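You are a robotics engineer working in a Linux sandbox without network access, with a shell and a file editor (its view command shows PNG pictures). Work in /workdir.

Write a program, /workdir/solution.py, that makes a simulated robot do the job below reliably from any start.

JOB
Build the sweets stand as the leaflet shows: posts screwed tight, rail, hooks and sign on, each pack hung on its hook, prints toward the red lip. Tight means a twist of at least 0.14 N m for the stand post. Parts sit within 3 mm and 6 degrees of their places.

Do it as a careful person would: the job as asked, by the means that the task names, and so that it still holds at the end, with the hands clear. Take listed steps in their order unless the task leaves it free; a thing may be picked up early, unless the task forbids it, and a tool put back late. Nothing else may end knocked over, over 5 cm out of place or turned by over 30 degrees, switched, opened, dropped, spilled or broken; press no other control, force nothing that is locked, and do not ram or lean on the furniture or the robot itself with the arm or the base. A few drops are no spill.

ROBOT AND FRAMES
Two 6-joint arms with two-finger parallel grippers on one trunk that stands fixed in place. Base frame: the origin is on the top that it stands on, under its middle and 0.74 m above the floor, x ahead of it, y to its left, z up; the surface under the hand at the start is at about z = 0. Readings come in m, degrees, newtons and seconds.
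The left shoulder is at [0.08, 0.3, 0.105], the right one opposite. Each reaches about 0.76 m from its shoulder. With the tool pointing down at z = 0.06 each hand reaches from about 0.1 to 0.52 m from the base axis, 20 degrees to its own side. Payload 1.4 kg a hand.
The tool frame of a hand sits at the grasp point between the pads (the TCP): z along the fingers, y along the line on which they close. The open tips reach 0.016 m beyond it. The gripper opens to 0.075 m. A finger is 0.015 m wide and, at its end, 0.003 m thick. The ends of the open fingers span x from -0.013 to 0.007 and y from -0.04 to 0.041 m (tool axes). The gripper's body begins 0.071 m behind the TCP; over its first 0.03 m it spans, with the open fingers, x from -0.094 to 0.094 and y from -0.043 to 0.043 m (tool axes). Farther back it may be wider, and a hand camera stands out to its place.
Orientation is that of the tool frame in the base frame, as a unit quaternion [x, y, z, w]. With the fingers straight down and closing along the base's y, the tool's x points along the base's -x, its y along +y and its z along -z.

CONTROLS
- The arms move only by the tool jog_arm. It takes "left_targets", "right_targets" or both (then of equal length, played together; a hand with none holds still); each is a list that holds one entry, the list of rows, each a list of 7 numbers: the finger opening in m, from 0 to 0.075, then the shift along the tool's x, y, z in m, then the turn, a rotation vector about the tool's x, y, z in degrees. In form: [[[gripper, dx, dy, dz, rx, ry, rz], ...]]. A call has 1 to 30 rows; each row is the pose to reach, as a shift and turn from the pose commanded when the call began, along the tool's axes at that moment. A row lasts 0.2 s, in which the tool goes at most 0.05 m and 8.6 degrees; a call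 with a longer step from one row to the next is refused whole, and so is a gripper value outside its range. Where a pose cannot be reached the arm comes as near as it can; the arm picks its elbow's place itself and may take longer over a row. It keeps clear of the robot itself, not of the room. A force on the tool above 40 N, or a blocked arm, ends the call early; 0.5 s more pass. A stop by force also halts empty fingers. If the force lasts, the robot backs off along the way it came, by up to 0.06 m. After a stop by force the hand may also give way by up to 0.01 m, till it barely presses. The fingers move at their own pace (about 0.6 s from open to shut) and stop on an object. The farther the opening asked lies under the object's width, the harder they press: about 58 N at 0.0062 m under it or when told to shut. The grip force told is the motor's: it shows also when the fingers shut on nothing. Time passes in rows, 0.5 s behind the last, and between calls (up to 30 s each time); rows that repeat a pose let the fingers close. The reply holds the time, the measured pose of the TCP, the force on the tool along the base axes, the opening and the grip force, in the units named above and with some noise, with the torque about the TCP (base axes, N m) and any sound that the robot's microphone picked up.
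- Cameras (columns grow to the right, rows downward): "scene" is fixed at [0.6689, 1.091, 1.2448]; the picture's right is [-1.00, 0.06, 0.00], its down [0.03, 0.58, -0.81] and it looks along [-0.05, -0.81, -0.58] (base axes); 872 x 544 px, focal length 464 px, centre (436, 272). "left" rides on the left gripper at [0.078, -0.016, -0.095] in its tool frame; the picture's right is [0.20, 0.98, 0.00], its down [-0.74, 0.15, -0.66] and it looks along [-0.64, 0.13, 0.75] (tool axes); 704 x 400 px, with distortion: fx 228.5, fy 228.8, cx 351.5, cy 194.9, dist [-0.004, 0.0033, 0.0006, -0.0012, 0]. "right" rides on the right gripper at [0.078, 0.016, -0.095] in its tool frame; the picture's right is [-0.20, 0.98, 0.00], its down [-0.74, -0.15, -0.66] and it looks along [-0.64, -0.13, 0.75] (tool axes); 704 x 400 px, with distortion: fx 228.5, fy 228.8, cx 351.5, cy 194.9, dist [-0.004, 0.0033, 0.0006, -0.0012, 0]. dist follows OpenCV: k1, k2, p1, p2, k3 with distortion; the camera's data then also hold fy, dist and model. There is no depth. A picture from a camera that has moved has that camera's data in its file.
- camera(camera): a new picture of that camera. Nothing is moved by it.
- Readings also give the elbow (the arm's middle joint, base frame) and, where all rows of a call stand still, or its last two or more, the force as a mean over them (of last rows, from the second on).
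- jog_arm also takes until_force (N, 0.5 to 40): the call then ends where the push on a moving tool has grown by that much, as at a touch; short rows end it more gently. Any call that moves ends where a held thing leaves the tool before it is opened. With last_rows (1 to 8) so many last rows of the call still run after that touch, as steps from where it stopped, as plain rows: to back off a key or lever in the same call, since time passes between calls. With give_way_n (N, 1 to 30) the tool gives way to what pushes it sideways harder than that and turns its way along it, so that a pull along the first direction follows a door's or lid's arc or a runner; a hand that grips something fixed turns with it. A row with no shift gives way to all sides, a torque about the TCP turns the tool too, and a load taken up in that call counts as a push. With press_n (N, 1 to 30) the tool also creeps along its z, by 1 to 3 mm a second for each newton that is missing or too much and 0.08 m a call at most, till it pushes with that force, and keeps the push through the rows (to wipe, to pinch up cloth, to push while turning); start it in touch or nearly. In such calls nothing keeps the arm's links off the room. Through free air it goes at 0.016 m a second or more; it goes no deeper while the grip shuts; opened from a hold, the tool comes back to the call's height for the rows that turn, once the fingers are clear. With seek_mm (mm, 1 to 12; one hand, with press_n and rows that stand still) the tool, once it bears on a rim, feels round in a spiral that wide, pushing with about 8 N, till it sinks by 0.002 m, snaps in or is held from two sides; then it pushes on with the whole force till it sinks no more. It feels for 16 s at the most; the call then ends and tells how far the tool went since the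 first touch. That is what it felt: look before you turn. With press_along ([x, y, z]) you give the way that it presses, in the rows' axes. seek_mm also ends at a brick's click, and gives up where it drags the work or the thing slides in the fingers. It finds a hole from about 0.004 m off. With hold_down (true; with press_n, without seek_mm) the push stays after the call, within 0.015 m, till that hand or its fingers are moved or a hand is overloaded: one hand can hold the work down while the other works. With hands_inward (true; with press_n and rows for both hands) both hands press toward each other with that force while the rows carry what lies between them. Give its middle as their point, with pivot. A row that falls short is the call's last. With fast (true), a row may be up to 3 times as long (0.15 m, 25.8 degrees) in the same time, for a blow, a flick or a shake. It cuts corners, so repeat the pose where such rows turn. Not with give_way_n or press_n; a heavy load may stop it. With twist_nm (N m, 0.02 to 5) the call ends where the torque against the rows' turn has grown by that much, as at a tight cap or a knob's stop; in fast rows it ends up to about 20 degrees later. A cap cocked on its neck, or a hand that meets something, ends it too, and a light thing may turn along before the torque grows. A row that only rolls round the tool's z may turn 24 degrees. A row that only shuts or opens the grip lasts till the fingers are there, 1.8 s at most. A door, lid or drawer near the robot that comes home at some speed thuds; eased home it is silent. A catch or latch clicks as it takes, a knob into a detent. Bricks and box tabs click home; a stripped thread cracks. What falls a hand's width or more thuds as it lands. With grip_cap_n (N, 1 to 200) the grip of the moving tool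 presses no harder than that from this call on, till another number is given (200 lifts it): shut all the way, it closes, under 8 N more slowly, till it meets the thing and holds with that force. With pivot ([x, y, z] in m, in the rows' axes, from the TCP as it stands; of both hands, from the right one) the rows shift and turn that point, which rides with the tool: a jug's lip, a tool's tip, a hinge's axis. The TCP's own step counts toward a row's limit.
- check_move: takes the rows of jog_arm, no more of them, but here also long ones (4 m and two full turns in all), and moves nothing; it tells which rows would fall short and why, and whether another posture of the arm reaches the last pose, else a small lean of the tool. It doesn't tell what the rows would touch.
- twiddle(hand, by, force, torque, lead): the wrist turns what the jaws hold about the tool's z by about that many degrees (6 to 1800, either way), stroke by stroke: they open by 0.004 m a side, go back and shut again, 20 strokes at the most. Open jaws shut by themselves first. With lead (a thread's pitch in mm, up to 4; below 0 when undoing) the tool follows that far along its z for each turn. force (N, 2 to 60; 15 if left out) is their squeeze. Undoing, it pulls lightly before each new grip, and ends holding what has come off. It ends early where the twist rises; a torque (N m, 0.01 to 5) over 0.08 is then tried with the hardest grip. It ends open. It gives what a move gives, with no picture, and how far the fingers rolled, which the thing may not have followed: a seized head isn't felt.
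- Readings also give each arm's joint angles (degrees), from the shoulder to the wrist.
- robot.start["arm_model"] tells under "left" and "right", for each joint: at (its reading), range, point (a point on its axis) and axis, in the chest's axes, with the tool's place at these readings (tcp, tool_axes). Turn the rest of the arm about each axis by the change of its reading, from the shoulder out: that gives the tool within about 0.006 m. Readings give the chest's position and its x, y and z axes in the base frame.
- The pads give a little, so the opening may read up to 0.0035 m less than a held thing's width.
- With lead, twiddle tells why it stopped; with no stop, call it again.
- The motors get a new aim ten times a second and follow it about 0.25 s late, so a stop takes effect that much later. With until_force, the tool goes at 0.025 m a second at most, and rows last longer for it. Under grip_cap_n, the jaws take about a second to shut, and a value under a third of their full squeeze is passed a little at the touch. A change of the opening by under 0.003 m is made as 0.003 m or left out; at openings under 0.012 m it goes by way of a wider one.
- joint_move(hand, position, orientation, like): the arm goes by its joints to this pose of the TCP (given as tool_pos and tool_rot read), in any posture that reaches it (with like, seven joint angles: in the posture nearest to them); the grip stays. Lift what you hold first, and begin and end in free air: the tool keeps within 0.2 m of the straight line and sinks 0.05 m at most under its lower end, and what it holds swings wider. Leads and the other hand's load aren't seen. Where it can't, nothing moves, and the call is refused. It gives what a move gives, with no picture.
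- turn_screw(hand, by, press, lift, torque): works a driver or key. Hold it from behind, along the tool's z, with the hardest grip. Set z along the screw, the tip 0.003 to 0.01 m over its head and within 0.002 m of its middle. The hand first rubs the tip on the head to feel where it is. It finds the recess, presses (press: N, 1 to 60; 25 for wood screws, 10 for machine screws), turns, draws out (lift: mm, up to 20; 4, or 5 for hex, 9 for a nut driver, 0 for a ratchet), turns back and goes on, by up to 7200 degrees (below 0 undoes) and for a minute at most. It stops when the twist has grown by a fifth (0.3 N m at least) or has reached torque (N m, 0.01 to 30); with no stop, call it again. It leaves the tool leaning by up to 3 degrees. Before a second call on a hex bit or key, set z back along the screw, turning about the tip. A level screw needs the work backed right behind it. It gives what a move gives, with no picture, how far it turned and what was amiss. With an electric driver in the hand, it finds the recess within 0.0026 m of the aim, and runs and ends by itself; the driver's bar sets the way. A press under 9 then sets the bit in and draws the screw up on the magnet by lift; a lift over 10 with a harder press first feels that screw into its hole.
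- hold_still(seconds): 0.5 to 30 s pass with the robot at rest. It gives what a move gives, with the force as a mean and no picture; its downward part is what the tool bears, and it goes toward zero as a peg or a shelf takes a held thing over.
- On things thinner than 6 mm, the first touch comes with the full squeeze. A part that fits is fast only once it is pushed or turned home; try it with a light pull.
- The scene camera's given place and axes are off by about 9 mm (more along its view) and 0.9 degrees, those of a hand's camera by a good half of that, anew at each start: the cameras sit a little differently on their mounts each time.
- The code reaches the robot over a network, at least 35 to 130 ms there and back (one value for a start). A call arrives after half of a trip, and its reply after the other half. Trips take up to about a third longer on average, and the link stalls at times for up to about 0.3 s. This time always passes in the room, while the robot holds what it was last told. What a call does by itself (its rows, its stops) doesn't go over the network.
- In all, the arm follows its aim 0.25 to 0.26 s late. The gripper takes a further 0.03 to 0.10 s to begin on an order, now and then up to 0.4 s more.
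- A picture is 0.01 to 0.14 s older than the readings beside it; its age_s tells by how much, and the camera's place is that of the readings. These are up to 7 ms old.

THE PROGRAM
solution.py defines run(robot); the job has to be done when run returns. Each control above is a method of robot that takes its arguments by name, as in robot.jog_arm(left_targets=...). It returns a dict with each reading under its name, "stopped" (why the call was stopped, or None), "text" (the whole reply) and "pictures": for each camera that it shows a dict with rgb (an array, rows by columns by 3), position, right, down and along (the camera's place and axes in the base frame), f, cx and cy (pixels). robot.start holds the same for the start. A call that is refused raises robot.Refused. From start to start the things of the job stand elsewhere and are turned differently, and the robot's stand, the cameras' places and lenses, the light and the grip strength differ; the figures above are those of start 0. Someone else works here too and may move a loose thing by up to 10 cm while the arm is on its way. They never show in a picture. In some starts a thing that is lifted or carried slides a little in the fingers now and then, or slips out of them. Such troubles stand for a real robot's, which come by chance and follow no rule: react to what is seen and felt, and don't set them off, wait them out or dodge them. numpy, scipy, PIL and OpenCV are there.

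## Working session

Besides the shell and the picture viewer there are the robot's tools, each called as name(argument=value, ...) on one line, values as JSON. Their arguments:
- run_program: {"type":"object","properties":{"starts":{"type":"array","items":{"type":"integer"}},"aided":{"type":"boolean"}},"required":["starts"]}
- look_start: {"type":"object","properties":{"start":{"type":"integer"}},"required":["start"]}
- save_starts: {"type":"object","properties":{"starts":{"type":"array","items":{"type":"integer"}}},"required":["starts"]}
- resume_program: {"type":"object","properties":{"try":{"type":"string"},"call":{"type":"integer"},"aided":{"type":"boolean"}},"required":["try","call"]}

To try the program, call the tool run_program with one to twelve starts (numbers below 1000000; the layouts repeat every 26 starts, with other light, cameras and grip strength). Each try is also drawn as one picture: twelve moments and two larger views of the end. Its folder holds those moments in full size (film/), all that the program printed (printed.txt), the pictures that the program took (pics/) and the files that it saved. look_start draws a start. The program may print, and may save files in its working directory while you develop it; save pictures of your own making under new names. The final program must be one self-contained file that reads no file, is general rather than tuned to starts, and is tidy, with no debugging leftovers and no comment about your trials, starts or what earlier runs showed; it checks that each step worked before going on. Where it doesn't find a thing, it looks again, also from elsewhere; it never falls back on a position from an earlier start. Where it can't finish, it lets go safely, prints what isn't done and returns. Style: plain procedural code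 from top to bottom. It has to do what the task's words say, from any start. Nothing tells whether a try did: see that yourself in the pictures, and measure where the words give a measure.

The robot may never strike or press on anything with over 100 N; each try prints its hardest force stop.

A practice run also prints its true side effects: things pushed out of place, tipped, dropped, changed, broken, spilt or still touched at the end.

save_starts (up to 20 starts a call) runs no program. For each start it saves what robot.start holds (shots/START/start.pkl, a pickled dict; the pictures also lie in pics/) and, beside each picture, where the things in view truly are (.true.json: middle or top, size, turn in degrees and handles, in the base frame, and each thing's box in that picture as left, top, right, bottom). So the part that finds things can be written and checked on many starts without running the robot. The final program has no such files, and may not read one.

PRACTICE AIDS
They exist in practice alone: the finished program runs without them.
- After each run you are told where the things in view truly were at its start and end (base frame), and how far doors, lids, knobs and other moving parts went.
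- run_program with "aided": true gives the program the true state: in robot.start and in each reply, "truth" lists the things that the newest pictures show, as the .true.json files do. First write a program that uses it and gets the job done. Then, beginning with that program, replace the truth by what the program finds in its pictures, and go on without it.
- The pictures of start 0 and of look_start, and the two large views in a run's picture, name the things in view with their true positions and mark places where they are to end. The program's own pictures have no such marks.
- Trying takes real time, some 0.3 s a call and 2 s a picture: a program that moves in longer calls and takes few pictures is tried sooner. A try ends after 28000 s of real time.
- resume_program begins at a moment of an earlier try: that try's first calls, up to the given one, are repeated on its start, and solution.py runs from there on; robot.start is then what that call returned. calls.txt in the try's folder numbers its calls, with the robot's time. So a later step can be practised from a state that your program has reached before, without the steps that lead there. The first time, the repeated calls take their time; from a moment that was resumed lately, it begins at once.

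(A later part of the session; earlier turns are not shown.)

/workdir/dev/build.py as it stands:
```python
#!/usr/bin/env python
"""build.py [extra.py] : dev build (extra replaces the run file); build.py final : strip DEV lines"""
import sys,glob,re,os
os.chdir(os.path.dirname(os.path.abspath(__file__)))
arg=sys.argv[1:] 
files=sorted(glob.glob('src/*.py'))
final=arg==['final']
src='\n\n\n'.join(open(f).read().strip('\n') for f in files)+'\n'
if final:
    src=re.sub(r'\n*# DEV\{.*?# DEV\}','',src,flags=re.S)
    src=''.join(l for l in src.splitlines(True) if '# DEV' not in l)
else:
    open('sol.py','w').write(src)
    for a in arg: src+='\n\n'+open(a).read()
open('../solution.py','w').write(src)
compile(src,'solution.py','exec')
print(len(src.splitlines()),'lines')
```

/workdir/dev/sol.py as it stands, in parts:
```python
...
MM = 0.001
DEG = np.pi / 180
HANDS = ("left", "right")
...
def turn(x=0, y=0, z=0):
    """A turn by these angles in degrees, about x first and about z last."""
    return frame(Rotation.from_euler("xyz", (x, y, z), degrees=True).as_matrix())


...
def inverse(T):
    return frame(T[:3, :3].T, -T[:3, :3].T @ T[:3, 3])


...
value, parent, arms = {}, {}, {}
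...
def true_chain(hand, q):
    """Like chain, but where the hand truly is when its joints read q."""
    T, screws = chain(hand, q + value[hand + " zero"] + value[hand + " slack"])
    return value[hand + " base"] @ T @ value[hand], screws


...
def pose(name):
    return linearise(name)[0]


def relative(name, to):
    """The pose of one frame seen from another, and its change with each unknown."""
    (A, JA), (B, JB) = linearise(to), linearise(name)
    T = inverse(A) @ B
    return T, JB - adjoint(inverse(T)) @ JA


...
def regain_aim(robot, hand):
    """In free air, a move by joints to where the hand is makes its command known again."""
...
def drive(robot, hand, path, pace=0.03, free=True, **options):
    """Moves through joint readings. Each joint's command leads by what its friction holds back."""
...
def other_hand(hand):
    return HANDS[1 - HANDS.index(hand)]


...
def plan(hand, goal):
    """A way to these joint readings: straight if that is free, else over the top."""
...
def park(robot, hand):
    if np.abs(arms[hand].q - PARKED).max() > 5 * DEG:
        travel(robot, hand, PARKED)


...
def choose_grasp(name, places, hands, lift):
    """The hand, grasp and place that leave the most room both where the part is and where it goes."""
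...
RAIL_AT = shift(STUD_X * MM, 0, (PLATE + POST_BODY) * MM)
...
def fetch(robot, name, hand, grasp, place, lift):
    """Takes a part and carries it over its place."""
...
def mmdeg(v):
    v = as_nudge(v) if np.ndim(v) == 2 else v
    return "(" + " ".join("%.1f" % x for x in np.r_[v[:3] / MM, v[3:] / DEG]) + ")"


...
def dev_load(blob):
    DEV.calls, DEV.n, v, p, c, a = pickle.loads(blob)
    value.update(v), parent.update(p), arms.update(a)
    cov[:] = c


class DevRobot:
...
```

View /workdir/start0/pics/000_scene.png

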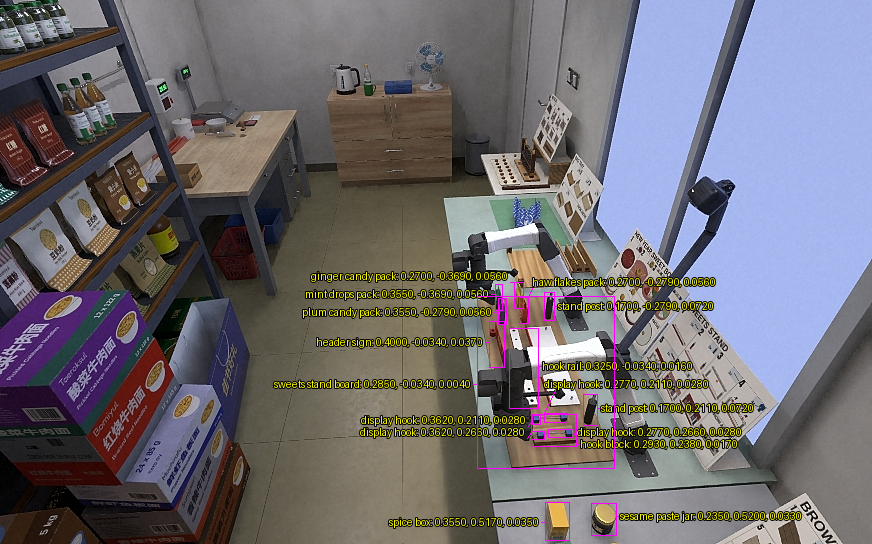

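```bash
cd /workdir/runs; cat 019_start1/log.txt | cut -c1-220 | sed -n 12,140p
```

```text
[29] o12 r fot:0.92/4 ral:1.00/1 sin:1.00/0 pur:1.00/1 yel:0.82/3 gre:0.97/0 red:0.91/0 |
[31] jog_arm {'grip_cap_n': 200} None {'time': 49.5, "right joints allow a turn about the tool's z of": [120.0, -120.0]}
[33] o13 r fot:0.98/0 ral:1.00/0 sin:0.96/1 pur:0.82/1 red:1.00/3 po1:0.89/1 |
[35] jog_arm {'press_n': 12, 'hold_down': True} None {'time': 57.2, "right joints allow a turn about the tool's z of": [140.0, -100.0]}
[35] FETCH post 1 left (-0.6 -1.1 88.0 155.9 90.0 -0.0) pitch 0
[38] o14 l fot:0.86/3 ral:0.71/0 sin:0.92/2 po1:0.76/1 ho1:1.00/3 ho2:1.00/0 ho3:1.00/1 ho4:1.00/2 |
[41] o15 l fot:0.86/1 ral:0.99/1 sin:0.95/1 po1:0.76/0 ho1:1.00/2 ho2:1.00/0 ho3:1.00/2 ho4:0.93/2 |
[43] o16 l fot:0.91/4 ral:1.00/2 sin:0.92/1 po1:0.82/1 ho1:1.00/4 ho2:0.83/0 ho3:0.85/2 ho4:0.86/0 |
[47] grasp off (-0.2 0.1 -0.3 -0.0 0.0 -0.2)
[48] jog_arm {'grip_cap_n': 200} None {'time': 72.9, "left joints allow a turn about the tool's z of": [90.0, -160.0]}
[48] width 0.0246
[50] o17 l fot:0.67/3 ral:1.00/2 sin:0.96/3 po1:0.81/0 ho1:1.00/2 ho2:1.00/0 ho3:0.90/1 ho4:0.88/1 |
[50] held (-0.3 -0.1 0.4 -0.1 0.3 -0.0)
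[52] o18 l fot:0.92/4 ral:0.98/0 sin:0.76/0 po1:0.81/0 po2:1.00/1 ho1:0.86/1 ho2:0.96/4 ho3:1.00/1 ho4:0.98/3 |
[53] off [[0.3, -0.3, 0.4]] (-0.1 -0.4 0.4 -0.0 0.4 0.0)
[54] o19 l fot:0.95/3 ral:1.00/1 sin:0.77/1 po1:0.88/0 po2:1.00/2 ho1:0.73/3 ho2:0.95/4 ho3:0.89/2 ho4:0.98/3 |
[54] off [[0.6, -0.2, 0.5]] (0.2 -0.6 0.5 0.1 0.3 0.0)
[55] lower 8 [[0.1, 0.1, 8.5]] [0.7 0.7 0.7]
[56] lower 5 [[0.5, -0.4, 3.3]] [-1.   1.5 -0.9]
[57] lower 2 [[0.6, -1.0, 3.1]] [0.4 0.3 2.5]
[58] jog_arm {'twist_nm': 0.2} stopped in row 12 (left hand): the torque grew by the amount asked; the commanded pose is now the measured one {'time': 86.7, "left joints allow a turn about the tool's z of": [50.0, -200.0
[58] stroke 14 23 28 True 0.0246
[62] jog_arm {'twist_nm': 0.2} None {'time': 104.1, "left joints allow a turn about the tool's z of": [30.0, -220.0]}
[62] stroke 0 27 28 False 0.0246
[66] jog_arm {'twist_nm': 0.2} None {'time': 124.3, "left joints allow a turn about the tool's z of": [30.0, -220.0]}
[66] stroke 0 27 28 False 0.0246
[70] jog_arm {'twist_nm': 0.2} stopped in row 22 (left hand): the torque grew by the amount asked; the commanded pose is now the measured one {'time': 140.7, "left joints allow a turn about the tool's z of": [80.0, -170.
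[70] stroke 0 20 28 True 0.0246
[74] jog_arm {'twist_nm': 0.2} stopped in row 4 (left hand): the torque grew by the amount asked; the commanded pose is now the measured one {'time': 149.2, "left joints allow a turn about the tool's z of": [200.0, -50.0
[74] stroke 0 1 28 True 0.0246
[78] o20 l fot:1.00/3 ral:0.96/2 sin:1.00/0 po1:0.84/0 ho1:1.00/1 ho2:1.00/0 ho3:1.00/1 ho4:1.00/1 |
[78] SITS post 1 (0.6 0.5 -0.3 -0.3 0.3 -0.1)
[78] CHECKPOINT post1
[81] jog_arm {'grip_cap_n': 200} None {'time': 163.2, "left joints allow a turn about the tool's z of": [200.0, -50.0]}
[83] o21 l fot:0.85/5 ral:1.00/1 sin:1.00/0 po1:0.75/20 ho1:1.00/2 ho2:0.62/1 ho3:0.94/3 ho4:1.00/2 |
[85] jog_arm {'press_n': 12, 'hold_down': True} None {'time': 171.9, "left joints allow a turn about the tool's z of": [180.0, -70.0]}
[85] FETCH post 2 right (1.1 0.6 88.0 -46.6 173.9 0.0) pitch 0
[88] o22 r fot:0.97/3 ral:0.81/1 sin:0.86/3 yel:0.92/3 gre:1.00/0 red:0.93/0 po1:1.00/5 po2:0.83/1 |
[95] o23 r fot:0.96/0 ral:0.84/0 sin:0.86/1 yel:0.96/2 gre:0.98/0 red:0.94/1 po1:1.00/6 po2:0.93/1 |
[97] o24 r fot:0.96/0 ral:0.85/1 sin:0.93/0 yel:0.77/1 gre:0.94/1 red:0.84/0 po1:1.00/7 po2:0.91/0 ho1:1.00/1 ho2:1.00/0 |
[100] grasp off (-0.1 0.3 0.0 0.0 0.2 0.1)
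[101] jog_arm {'grip_cap_n': 200} None {'time': 190.6, "right joints allow a turn about the tool's z of": [160.0, -110.0]}
[101] width 0.0248
[103] o25 r fot:0.92/9 ral:0.88/1 sin:1.00/0 yel:0.91/2 gre:0.96/1 red:1.00/0 po1:1.00/4 po2:0.90/3 ho1:1.00/0 |
[103] held (0.4 -0.7 0.1 -0.4 -0.2 0.0)
[105] o26 r fot:0.95/4 ral:0.99/0 sin:1.00/1 pur:0.94/4 yel:1.00/4 gre:0.95/1 red:0.89/1 po1:1.00/4 po2:0.88/1 |
[106] off [[-1.0, 0.5, -0.8]] (-0.6 0.9 -0.8 0.1 0.1 -0.1)
[107] off [[-0.9, -0.7, -0.1]] (-1.2 -0.1 -0.1 -0.0 0.2 -0.1)
[108] off [[-0.3, 0.2, 0.1]] (-0.2 0.4 0.1 -0.0 -0.0 0.1)
[109] o27 r fot:0.92/2 ral:1.00/1 sin:0.95/6 pur:0.91/0 yel:1.00/3 gre:0.95/0 red:0.90/0 po1:1.00/2 po2:0.86/0 |
[109] off [[-0.2, 0.8, -0.2]] (0.2 0.8 -0.2 -0.0 0.0 0.2)
[110] off [[-0.0, 0.2, -0.1]] (0.1 0.2 -0.1 -0.0 0.0 -0.1)
[111] o28 r fot:0.80/6 ral:0.89/4 sin:0.68/7 pur:0.92/10 yel:0.86/7 gre:0.93/6 red:0.86/1 po1:1.00/3 po2:0.86/0 |
[111] off [[-0.2, 0.7, -0.2]] (0.2 0.7 -0.2 -0.1 0.1 0.1)
[112] lower 8 [[0.7, 0.0, 8.6]] [ 0.9  1.4 -0.3]
[113] lower 5 [[0.1, -0.0, 4.0]] [-0.8 -0.8  0.4]
[114] lower 2 [[1.4, 1.6, 3.0]] [3.3 2.  1.1]
[115] jog_arm {'twist_nm': 0.2} stopped in row 11 (right hand): the torque grew by the amount asked; the commanded pose is now the measured one {'time': 207.1, "right joints allow a turn about the tool's z of": [100.0, -
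[115] stroke 14 23 28 True 0.0246
[119] jog_arm {'twist_nm': 0.2} stopped in row 4 (right hand): the torque grew by the amount asked; the commanded pose is now the measured one {'time': 216.3, "right joints allow a turn about the tool's z of": [240.0, -1
[119] stroke 0 1 28 True 0.0246
[123] o29 r fot:0.97/2 ral:1.00/1 sin:1.00/0 po1:1.00/3 po2:0.92/0 ho3:0.94/0 ho4:0.58/0 |
[123] SITS post 2 (0.1 0.7 0.3 -0.7 -0.3 -0.0)
[123] CHECKPOINT post-1
[124] FETCH rail left (-0.0 1.5 22.0 122.0 122.0 -10.7) pitch 10
[128] o30 l ral:1.00/3 sin:0.94/3 pur:0.88/1 | fot:0.54/7 po2:0.41/5
[131] o31 l fot:0.60/3 ral:0.99/3 sin:0.90/2 pur:1.00/0 | po2:0.49/3
[133] o32 l fot:0.59/5 ral:1.00/0 sin:0.98/6 pur:0.91/2 | po2:0.25/5
[136] grasp off (0.4 0.1 0.3 -0.1 -0.1 -0.1)
[137] jog_arm {'grip_cap_n': 200} None {'time': 244.2, "left joints allow a turn about the tool's z of": [80.0, -160.0]}
[137] width 0.0297
[139] o33 l ral:0.97/4 sin:1.00/8 pur:0.75/3 | fot:0.52/8 po2:0.33/7
[139] held (-0.2 0.2 1.2 0.1 -0.1 0.0)
[141] o34 l fot:0.64/16 ral:0.96/0 sin:1.00/2 | yel:0.00/0 red:0.52/0
[142] off [[6.0, -0.1, -2.0], [18.5, 0.1, -2.8]] (12.2 -0.0 -2.4 0.2 -1.8 2.2)
[143] off [[5.0, -0.1, -2.0], [18.1, 0.2, -2.7]] (11.6 0.1 -2.3 0.2 -1.8 2.3)
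[144] off [[5.0, -0.0, -1.5], [17.5, 0.2, -2.7]] (11.2 0.1 -2.1 0.2 -1.7 2.2)
[145] off [[4.5, 0.6, -2.1], [16.6, 0.9, -2.7]] (10.6 0.7 -2.4 0.2 -1.9 2.1)
[146] off [[4.1, 0.3, -2.2], [16.2, 0.6, -2.9]] (10.2 0.4 -2.5 0.2 -1.9 2.1)
[147] o35 l fot:1.00/11 ral:0.84/2 sin:1.00/4 | yel:0.00/0 red:0.38/0
[147] off [[4.8, 0.5, -1.8], [18.5, 0.8, -3.4]] (11.7 0.7 -2.6 0.3 -2.0 2.4)
[148] off [[3.1, 0.3, 1.3], [12.5, 0.4, 0.1]] (7.8 0.3 0.7 0.2 -1.5 1.6)
[149] off [[-10.6, -0.7, -1.8], [-35.2, 0.2, -3.9]] (-22.9 -0.2 -2.8 0.5 3.7 -4.3)
[150] off [[-5.7, 0.4, -0.2], [-24.2, 1.0, -4.0]] (-15.0 0.7 -2.1 0.7 2.5 -3.2)
[151] off [[-4.3, -0.7, -1.1], [-19.3, -0.3, -0.7]] (-11.8 -0.5 -0.9 -0.0 2.2 -2.6)
[152] off [[-4.4, -0.6, -1.1], [-19.0, -0.3, -1.7]] (-11.7 -0.4 -1.4 0.1 2.2 -2.5)
[153] o36 l fot:1.00/3 ral:0.84/6 pur:0.75/10 | sin:0.32/10
[153] off [[-5.1, -1.3, -1.3], [-20.9, -0.9, -1.6]] (-13.0 -1.1 -1.4 0.1 2.2 -2.8)
[154] off [[-4.5, -1.4, -0.7], [-19.8, -1.0, -1.0]] (-12.2 -1.2 -0.8 0.1 2.1 -2.7)
[155] off [[-1.2, 1.4, 1.0], [-3.0, 1.4, 2.0]] (-2.1 1.4 1.5 -0.2 0.2 -0.3)
[156] off [[-1.3, 0.7, 0.1], [0.8, 0.7, 0.2]] (-0.3 0.7 0.1 -0.0 -0.1 0.4)
[157] off [[-1.7, 1.3, 0.4], [-1.1, 1.4, -1.9]] (-1.4 1.3 -0.7 0.4 0.2 0.1)
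[158] off [[-0.6, 0.0, -0.6], [0.6, 0.0, -0.5]] (0.0 0.0 -0.6 -0.0 0.1 0.2)
[159] o37 l fot:0.98/3 ral:0.83/0 sin:1.00/9 pur:1.00/0 yel:0.63/1 | red:0.26/1
[159] off [[-0.2, -0.6, -1.6], [0.9, -0.6, -1.0]] (0.4 -0.6 -1.3 -0.1 0.2 0.2)
[160] off [[-1.2, 0.8, 0.8], [-1.1, 0.8, -1.0]] (-1.2 0.8 -0.1 0.3 0.2 0.0)
[161] off [[0.5, 1.1, 0.4], [-0.2, 1.1, -0.9]] (0.1 1.1 -0.2 0.2 0.1 -0.1)
[162] off [[-1.4, 0.1, 0.3], [-0.1, 0.1, -0.0]] (-0.8 0.1 0.2 0.1 0.0 0.2)
[163] off [[0.7, 0.8, -0.0], [0.1, 0.8, -0.4]] (0.4 0.8 -0.2 0.1 0.1 -0.1)
[164] off [[-0.4, 0.4, 0.5], [-0.9, 0.4, -0.4]] (-0.6 0.4 0.1 0.1 0.1 -0.1)
[165] o38 l fot:1.00/6 ral:0.80/1 sin:1.00/2 pur:0.82/0 yel:0.69/0 | red:0.26/0
[165] off [[0.1, 0.2, 0.1], [0.4, 0.2, -0.4]] (0.3 0.2 -0.1 0.1 0.1 0.1)
[165] CHECKPOINT overrail
[166] lower 30 [[0.3, -1.0, 30.1], [-1.3, -1.0, 31.5]] [ 2.7 -4.3 -1.2]
[167] lower 27 [[1.3, -0.3, 28.1], [0.7, -0.3, 29.4]] [ 1.5 -3.9 -2.2]
[168] lower 24 [[0.6, -0.6, 24.1], [-0.9, -0.6, 25.0]] [ 1.1 -3.5 -2.6]
[169] lower 20 [[0.9, -0.5, 20.8], [0.1, -0.5, 21.8]] [ 1.7 -3.4 -2.3]
[170] lower 16 [[0.6, -0.6, 16.4], [-0.6, -0.6, 16.4]] [ 2.5 -4.  -2.4]
[171] lower 12 [[0.5, -0.3, 11.5], [-0.3, -0.3, 11.0]] [ 1.8 -3.3 -1.5]
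[172] lower 8 [[0.8, -0.6, 7.9], [0.1, -0.6, 7.9]] [ 0.8 -3.7 -2.4]
[173] lower 4 [[0.9, -0.4, 4.0], [-0.3, -0.4, 4.1]] [ 1.5 -4.2 -2. ]
[174] lower 0 [[0.6, -1.5, 1.3], [-0.6, -1.5, 3.7]] [ 2.5 -4.2 -1.2]
[175] lower -3 [[0.5, -1.2, -0.0], [1.2, -1.2, 4.4]] [-0.1  0.3 -0.9]
[176] o39 l fot:0.98/2 ral:0.92/1 sin:0.78/8 yel:0.82/4 | red:0.25/4
[179] o40 l fot:1.00/5 ral:0.92/3 sin:1.00/3 yel:0.65/0 red:0.79/2 |
[179] SITS rail (0.4 -1.3 2.1 -0.3 -0.3 -0.3)
[179] CHECKPOINT rail
```

```bash
cd /workdir/runs; cat 020_start1/printed.txt | cut -c1-200 | head -50; cat 020_start1/log.txt | cut -c1-170 | tail -22; cat ../dev/e4.py; cat 021_start1/printed.txt | head
```

```text
[120] 0 23 (1.4 -0.5 1.1 -0.1 -0.8 -0.0) [0.8, 0.9, -0.4] [0.0, -0.02, -0.04] [([0.198, -0.199, 0.086], 45.0, 0)] [ 25. -13. 120.  75.  90.  37.]
[122] 0 26 (1.2 -0.9 1.0 -0.4 -0.8 -0.0) [2.8, -0.4, 1.9] [0.0, 0.25, 0.03] [([0.198, -0.199, 0.086], 32.0, 0)] [ 23. -14. 121.  76.  90.  48.]
[127] 1 0 (-0.2 0.4 1.2 0.1 -0.0 0.0) [-2.3, -1.6, 1.5] [0.23, -0.18, 0.07] [([0.198, -0.199, 0.086], 19.0, 0)] [ 48. -21. 126.  79.  89. -90.]
[129] 1 3 (0.1 -0.3 1.1 0.0 -0.1 0.0) [-2.3, 0.7, 1.4] [-0.24, 0.24, 0.09] [([0.198, -0.2, 0.085], 1.0, 0)] [ 47. -18. 124.  77.  89. -72.]
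[131] 1 6 (0.1 -0.0 1.0 -0.3 0.0 0.0) [-0.8, 0.3, 3.1] [0.02, -0.06, 0.03] [([0.198, -0.2, 0.085], -19.0, 0)] [ 45. -15. 121.  77.  90. -54.]
[133] 1 9 (0.1 0.2 1.2 -0.5 0.0 0.0) [-2.2, -1.3, 1.8] [0.21, -0.15, 0.02] [([0.198, -0.199, 0.085], -38.0, 0)] [ 42. -12. 119.  76.  90. -37.]
[135] 1 12 (0.3 -0.2 1.1 -0.0 0.1 0.0) [-1.9, 0.1, 1.3] [-0.12, -0.07, 0.05] [([0.198, -0.2, 0.085], -58.0, 0)] [ 39. -11. 118.  76.  89. -22.]
[137] 1 15 (0.4 -0.2 1.0 -0.0 -0.1 -0.0) [-2.3, -0.3, 1.8] [0.02, -0.19, 0.04] [([0.198, -0.2, 0.085], -78.0, 0)] [ 35. -10. 118.  75.  90.  -6.]
[139] 1 18 (0.4 -0.1 0.8 0.0 -0.4 0.0) [2.3, 3.4, 2.6] [-0.25, 0.08, 0.11] [([0.198, -0.2, 0.085], -97.0, 0)] [ 31. -10. 118.  75.  90.  10.]
[141] 1 21 (0.1 -0.4 0.8 -0.1 -0.3 -0.0) [1.2, -0.2, 0.6] [0.02, 0.02, 0.03] [([0.198, -0.2, 0.085], -116.0, 0)] [ 28. -11. 119.  75.  90.  26.]
[143] 1 24 (-0.1 -0.9 0.8 0.1 -0.5 0.0) [1.9, 1.5, 1.3] [-0.12, -0.02, 0.07] [([0.198, -0.2, 0.085], -136.0, 0)] [ 24. -13. 121.  76.  90.  42.]
[145] 1 27 (-0.2 -1.0 0.8 -0.1 -0.4 -0.0) [3.0, 2.0, 2.1] [-0.22, 0.05, 0.09] [([0.198, -0.2, 0.085], -142.0, 0)] [ 23. -14. 121.  76.  90.  47.]
[150] 2 0 (-0.5 0.5 0.8 -0.1 0.3 0.0) [-2.2, -1.9, -0.2] [0.22, 0.04, 0.04] [([0.198, -0.2, 0.085], -155.0, 0)] [ 48. -21. 126.  79.  89. -90.]
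[152] 2 3 (0.1 0.1 0.4 -0.4 0.3 0.0) [-2.3, 0.2, 1.1] [0.04, -0.26, 0.01] [([0.198, -0.2, 0.085], -175.0, 0)] [ 47. -17. 123.  77.  89. -72.]
[154] 2 6 (0.3 0.2 0.4 -0.1 0.1 0.0) [-1.5, 0.5, 0.8] [-0.16, 0.04, 0.0] [([0.198, -0.2, 0.085], 167.0, 0)] [ 45. -15. 122.  76.  89. -55.]
[156] 2 9 (0.8 0.1 0.4 -0.3 0.2 0.0) [-2.4, 0.5, 1.0] [-0.03, -0.08, -0.02] [([0.198, -0.2, 0.085], 147.0, 0)] [ 42. -12. 120.  76.  90. -38.]
[158] 2 12 (0.8 -0.0 0.3 -0.1 0.2 0.0) [-1.4, 0.0, 1.7] [0.03, -0.05, 0.06] [([0.198, -0.2, 0.085], 127.0, 0)] [ 38. -10. 118.  75.  89. -21.]
[160] 2 15 (0.9 -0.2 0.4 -0.1 0.0 0.0) [-2.8, -1.3, 0.1] [0.16, -0.18, 0.05] [([0.198, -0.2, 0.085], 108.0, 0)] [ 35. -10. 118.  75.  90.  -6.]
[162] 2 18 (0.8 -0.5 0.1 -0.0 -0.0 -0.0) [0.8, 1.2, 0.9] [0.03, -0.1, 0.05] [([0.198, -0.2, 0.085], 88.0, 0)] [ 31. -10. 118.  75.  90.  10.]
[164] 2 21 (0.7 -0.9 0.1 -0.0 -0.2 -0.0) [2.5, 1.1, 1.1] [-0.04, 0.09, 0.05] [([0.198, -0.2, 0.084], 69.0, 0)] [ 27. -11. 119.  75.  90.  26.]
[166] 2 24 (0.5 -1.0 0.1 -0.4 -0.3 -0.0) [1.9, -0.3, -0.9] [0.17, 0.08, 0.05] [([0.198, -0.2, 0.084], 49.0, 0)] [ 24. -13. 120.  76.  90.  42.]
[168] 2 27 (0.4 -0.8 0.0 -0.4 -0.3 -0.0) [0.6, -0.4, 0.0] [0.23, -0.31, 0.06] [([0.198, -0.2, 0.084], 43.0, 0)] [ 23. -14. 121.  76.  90.  47.]
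def screw_tight(robot, hand, name, place):
    dev_save('screw')
    axis = pose("foot") @ shift(*place[:2, 3], relative(hand, "foot")[0][2, 3] - MM)
    back, ahead = wrist_stroke(hand, axis)
    stroke, at = back + ahead, len(back)
    for k in range(3):
        for i in range(at,len(stroke),3):
            r=drive(robot,hand,stroke[i:i+3],free=False)
            t=[t for t in robot.camera(camera=hand)['truth'] if t['name']=='stand post' and t['centre'][1]<0]
            X=inverse(axis)@pose(hand)
            dlog(k,i,mmdeg(np.r_[X[:3,3],np.cross([0,0,-1],X[:3,2])]),r[hand+'_force'],r[hand+'_wrist_torque'],[(a['centre'],a['yaw'],a['tilt']) for a in t],(arms[hand].q/DEG).round(0))
        set_grip(robot, hand, HANDLING["post"].opening)
        drive(robot, hand, stroke[::-1])
        at = 0
        set_grip(robot, hand, 0)
    raise SystemExit
def run(robot):
    dev_load(open('/workdir/runs/019_start1/cp_post1.pkl','rb').read());robot=DevRobot(robot)
    try: fit_post(robot,'post 2',-1)
    except SystemExit: pass
fast 0.2 27(0.11) 27(-0.03) 27(0.09) 27(-0.07)
fast 0.1 27(0.11) 27(-0.01) 27(0.09) 27(0.01)
slow 0.1 27(0.05) 27(0.02) 27(0.06) 27(0.01)
nolead 0.1 27(0.05) 27(-0.06) 27(0.12) 27(-0.09)
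half 0.1 27(0.06) 27(-0.04) 27(0.09) 27(0.00)
slownolead 0.1 27(0.05) 27(-0.03) 27(0.04) 27(-0.04)
```

```bash
cd /workdir/runs/019_start1; ls | head -20 | tr '\n' ' '; sed -n 136,146p calls.txt | cut -c1-400; ls pics | sed -n 60,80p | tr '\n' ' '
```

```text
calls.txt cp_overrail.pkl cp_post-1.pkl cp_post1.pkl cp_rail.pkl film film.png log.txt o001.jpg o002.jpg o003.jpg o004.jpg o005.jpg o006.jpg o007.jpg o008.jpg o009.jpg o010.jpg o011.jpg o012.jpg 136 243.0 s jog_arm
137 244.2 s jog_arm
138 245.8 s jog_arm
139 245.8 s camera
140 251.9 s jog_arm
141 251.9 s camera
142 253.2 s jog_arm
143 254.2 s jog_arm
144 255.2 s jog_arm
145 256.1 s jog_arm
146 257.1 s jog_arm
134_right.png 136_right.json 136_right.png 149_right.json 149_right.png 155_left.json 155_left.png 158_left.json 158_left.png 160_left.json 160_left.png 167_left.json 167_left.png 169_left.json 169_left.png 176_left.json 176_left.png 182_left.json 182_left.png 189_left.json 189_left.png 
```

```bash
cd /workdir/dev; cat > e6.py <<'EOF'
def travel(robot, hand, goal):
    way = plan(hand, goal)
    print('travel')
    for c in [arms[hand].q]+way: print('  corner', (c/DEG).round(0), mmdeg(inverse(pose('foot'))@true_chain(hand,c)[0]))
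    for c in way:
        reply = drive(robot, hand, [c,c])
        print('  got', ((arms[hand].q-c)/DEG).round(1), mmdeg(inverse(true_chain(hand,c)[0])@pose(hand)), (arms[hand].bias/DEG).round(1), arms[hand].force)
        if arms[hand].holds: print('   rail', mmdeg(relative('rail','foot')[0]))
    regain_aim(robot, hand)
def run(robot):
    dev_load(open('/workdir/runs/019_start1/cp_post-1.pkl','rb').read());robot=DevRobot(robot)
    name='rail'
    hand, grasp, place = choose_grasp(name, [RAIL_AT, RAIL_AT @ turn(z=180)], HANDS, 45 * MM)
    park(robot, other_hand(hand))
    fetch(robot, name, hand, grasp, place, 45 * MM)
    print('   rail', mmdeg(relative('rail','foot')[0]))
EOF
./build.py e6.py
```

```text
1396 lines
```

resume_program(try="019_start1", call=123, aided=true)

```text
start 1: the program ran to its end; ended at 252 s after 21 calls; force stops 0; side effects: stand rail is still touched; picture: runs/022_start1/film.png
truly, at the start (base frame, m): hook rail middle [0.325, -0.034, 0.016], turned 89.0 degrees; header sign middle [0.4, -0.034, 0.037], turned 91.0 degrees; display hook middle [0.362, 0.211, 0.028], turned 90.0 degrees; haw flakes pack middle [0.27, -0.279, 0.056], turned 94.0 degrees; display hook middle [0.362, 0.266, 0.028], turned 90.0 degrees; mint drops pack middle [0.355, -0.369, 0.056], turned 87.0 degrees; display hook middle [0.277, 0.211, 0.028], turned 90.0 degrees; ginger candy pack middle [0.27, -0.369, 0.056], turned 92.0 degrees; display hook middle [0.277, 0.266, 0.028], turned 90.0 degrees; plum candy pack middle [0.355, -0.279, 0.056], turned 85.0 degrees; stand post middle [0.17, -0.279, 0.072], turned 90.0 degrees; stand post middle [0.17, 0.211, 0.072], turned 90.0 degrees; hook block middle [0.293, 0.238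, 0.017], turned 90.0 degrees; spice box middle [0.355, 0.517, 0.035], turned 87.0 degrees; sesame paste jar middle [0.235, 0.52, 0.033], turned 94.0 degrees; sweets stand board middle [0.285, -0.034, 0.004], turned 90.0 degrees
truly, at the end (base frame, m): hook rail middle [0.198, -0.033, 0.163], turned 90.0 degrees; header sign middle [0.4, -0.034, 0.037], turned 91.0 degrees; display hook middle [0.362, 0.211, 0.028], turned 90.0 degrees; haw flakes pack middle [0.27, -0.279, 0.056], turned 94.0 degrees; display hook middle [0.362, 0.266, 0.028], turned 90.0 degrees; mint drops pack middle [0.355, -0.369, 0.056], turned 87.0 degrees; display hook middle [0.277, 0.211, 0.028], turned 90.0 degrees; ginger candy pack middle [0.27, -0.369, 0.056], turned 92.0 degrees; display hook middle [0.277, 0.266, 0.028], turned 90.0 degrees; plum candy pack middle [0.355, -0.279, 0.056], turned 85.0 degrees; stand post middle [0.198, -0.2, 0.086], turned 55.0 degrees; stand post middle [0.198, 0.13, 0.084], turned -85.0 degrees; stand foot middle [0.224, -0.035, 0.019], turned 90.0 degrees; sweets stand board middle [0.285, -0.034, 0.004], turned 90.0 degrees; hook block middle [0.292, 0.238, 0.017], turned 90.0 degrees; sweets stand leaflet middle [-0.162, 0.189, 0.145], turned 96.0 degrees
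travel
  corner [ 48. -28. 117.  87.  90. -97.] (-26.8 -163.2 161.4 -165.4 50.4 -6.2)
  corner [ 50. -32. 114.  87.  92. -96.] (-26.8 -163.1 186.2 -159.7 49.5 -11.5)
  corner [ 1.  5. 84. 73. 90.  1.] (153.2 -259.3 188.3 -0.4 158.6 0.1)
  corner [ 1.  5. 84. 73. 90.  1.] (153.2 -259.3 188.3 -0.4 158.6 0.1)
  got [ 0.8 -0.9  0.  -0.1  0.1  0.1] (-2.2 -0.5 -2.5 1.0 -0.0 -0.7) [-0.2  0.4 -0.2  0.   0.1  0. ] [ 1.  -1.   0.3]
  got [ 0.1  0.8 -0.5  0.2 -0.2 -0.5] (-1.3 0.8 2.2 -0.2 0.4 -0.5) [-0.2  0.1 -0.  -0.   0.1  0.2] [-2.6  1.  -1.7]
  got [ 0.2  0.5 -0.5  0.1  0.2  0.3] (-1.7 0.7 0.9 0.1 0.1 0.1) [-0.2  0.   0.1 -0.1  0.1  0.1] [ 2.5 -0.1  1.5]
travel
  corner [ 50.  15. 106.  58.  88.  48.] (2.2 79.5 35.9 -0.3 -179.2 0.2)
  corner [50. 13. 97. 69. 88. 48.] (2.2 79.5 85.9 -0.3 -179.2 0.2)
  corner [ 53.  35.  64.  72.  82. -40.] (100.4 1.6 86.0 123.2 120.9 -10.8)
  corner [ 53.  35.  73.  63.  82. -40.] (100.4 1.6 46.5 123.2 120.9 -10.8)
  got [-0.   1.2  3.2 -3.7 -0.1 -0.2] (-0.5 0.5 19.9 -0.5 0.5 0.1) [ 0.  -0.2 -1.1  1.1 -0.  -0.4] [-0.3 -0.2 -0.4]
  got [ 0.2 -0.   3.4 -3.   0.1  0. ] (2.8 -0.9 14.5 0.1 0.4 0.1) [-0.  -0.2 -2.1  2.  -0.  -0.4] [-2.8  3.6 -0.8]
  got [-0.1 -0.2  1.1 -1.4 -0.1  0.2] (0.1 0.8 3.6 -0.2 -0.5 -0.2) [-0.  -0.1 -2.4  2.4  0.  -0.5] [ 0.3 -0.7  1.6]
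travel
  corner [ 53.  36.  72.  64.  82. -40.] (98.2 4.1 43.2 123.9 122.2 -10.7)
  corner [ 52.  38.  45.  87.  82. -40.] (98.2 4.1 143.2 122.8 121.1 -10.8)
  corner [ 68.  22.  63.  84.  85. -23.] (-26.7 1.5 172.0 122.1 122.1 -10.8)
  corner [ 68.  22.  63.  84.  85. -23.] (-26.7 1.5 172.0 122.1 122.1 -10.8)
  got [ 0.   1.3  1.  -0.4  0.1 -0. ] (2.7 0.1 12.9 1.1 1.6 -0.2) [-0.  -0.2 -0.4  0.1  0.   0.1] [-2.5  3.  -6. ]
   rail (98.0 3.2 109.9 1.2 0.7 -0.9)
  got [-0.   0.9 -0.2 -0.4  0.6  0.6] (-1.6 2.7 4.7 -0.5 0.5 -0.6) [-0.  -0.5 -0.4  0.2 -0.2 -0.1] [ 0.9 -3.3 -2.1]
   rail (-23.9 -2.5 147.6 0.3 -0.5 0.6)
  got [-0.2  0.9 -0.1  0.6 -0.3  0. ] (1.8 -0.2 4.3 0.8 1.1 -0.3) [-0.  -0.8 -0.3  0.  -0.1 -0.1] [ 1.5 -3.1 -2.6]
   rail (-27.3 1.2 147.4 0.9 0.7 0.2)
   rail (-26.1 1.1 146.9 1.0 0.6 0.2)
```

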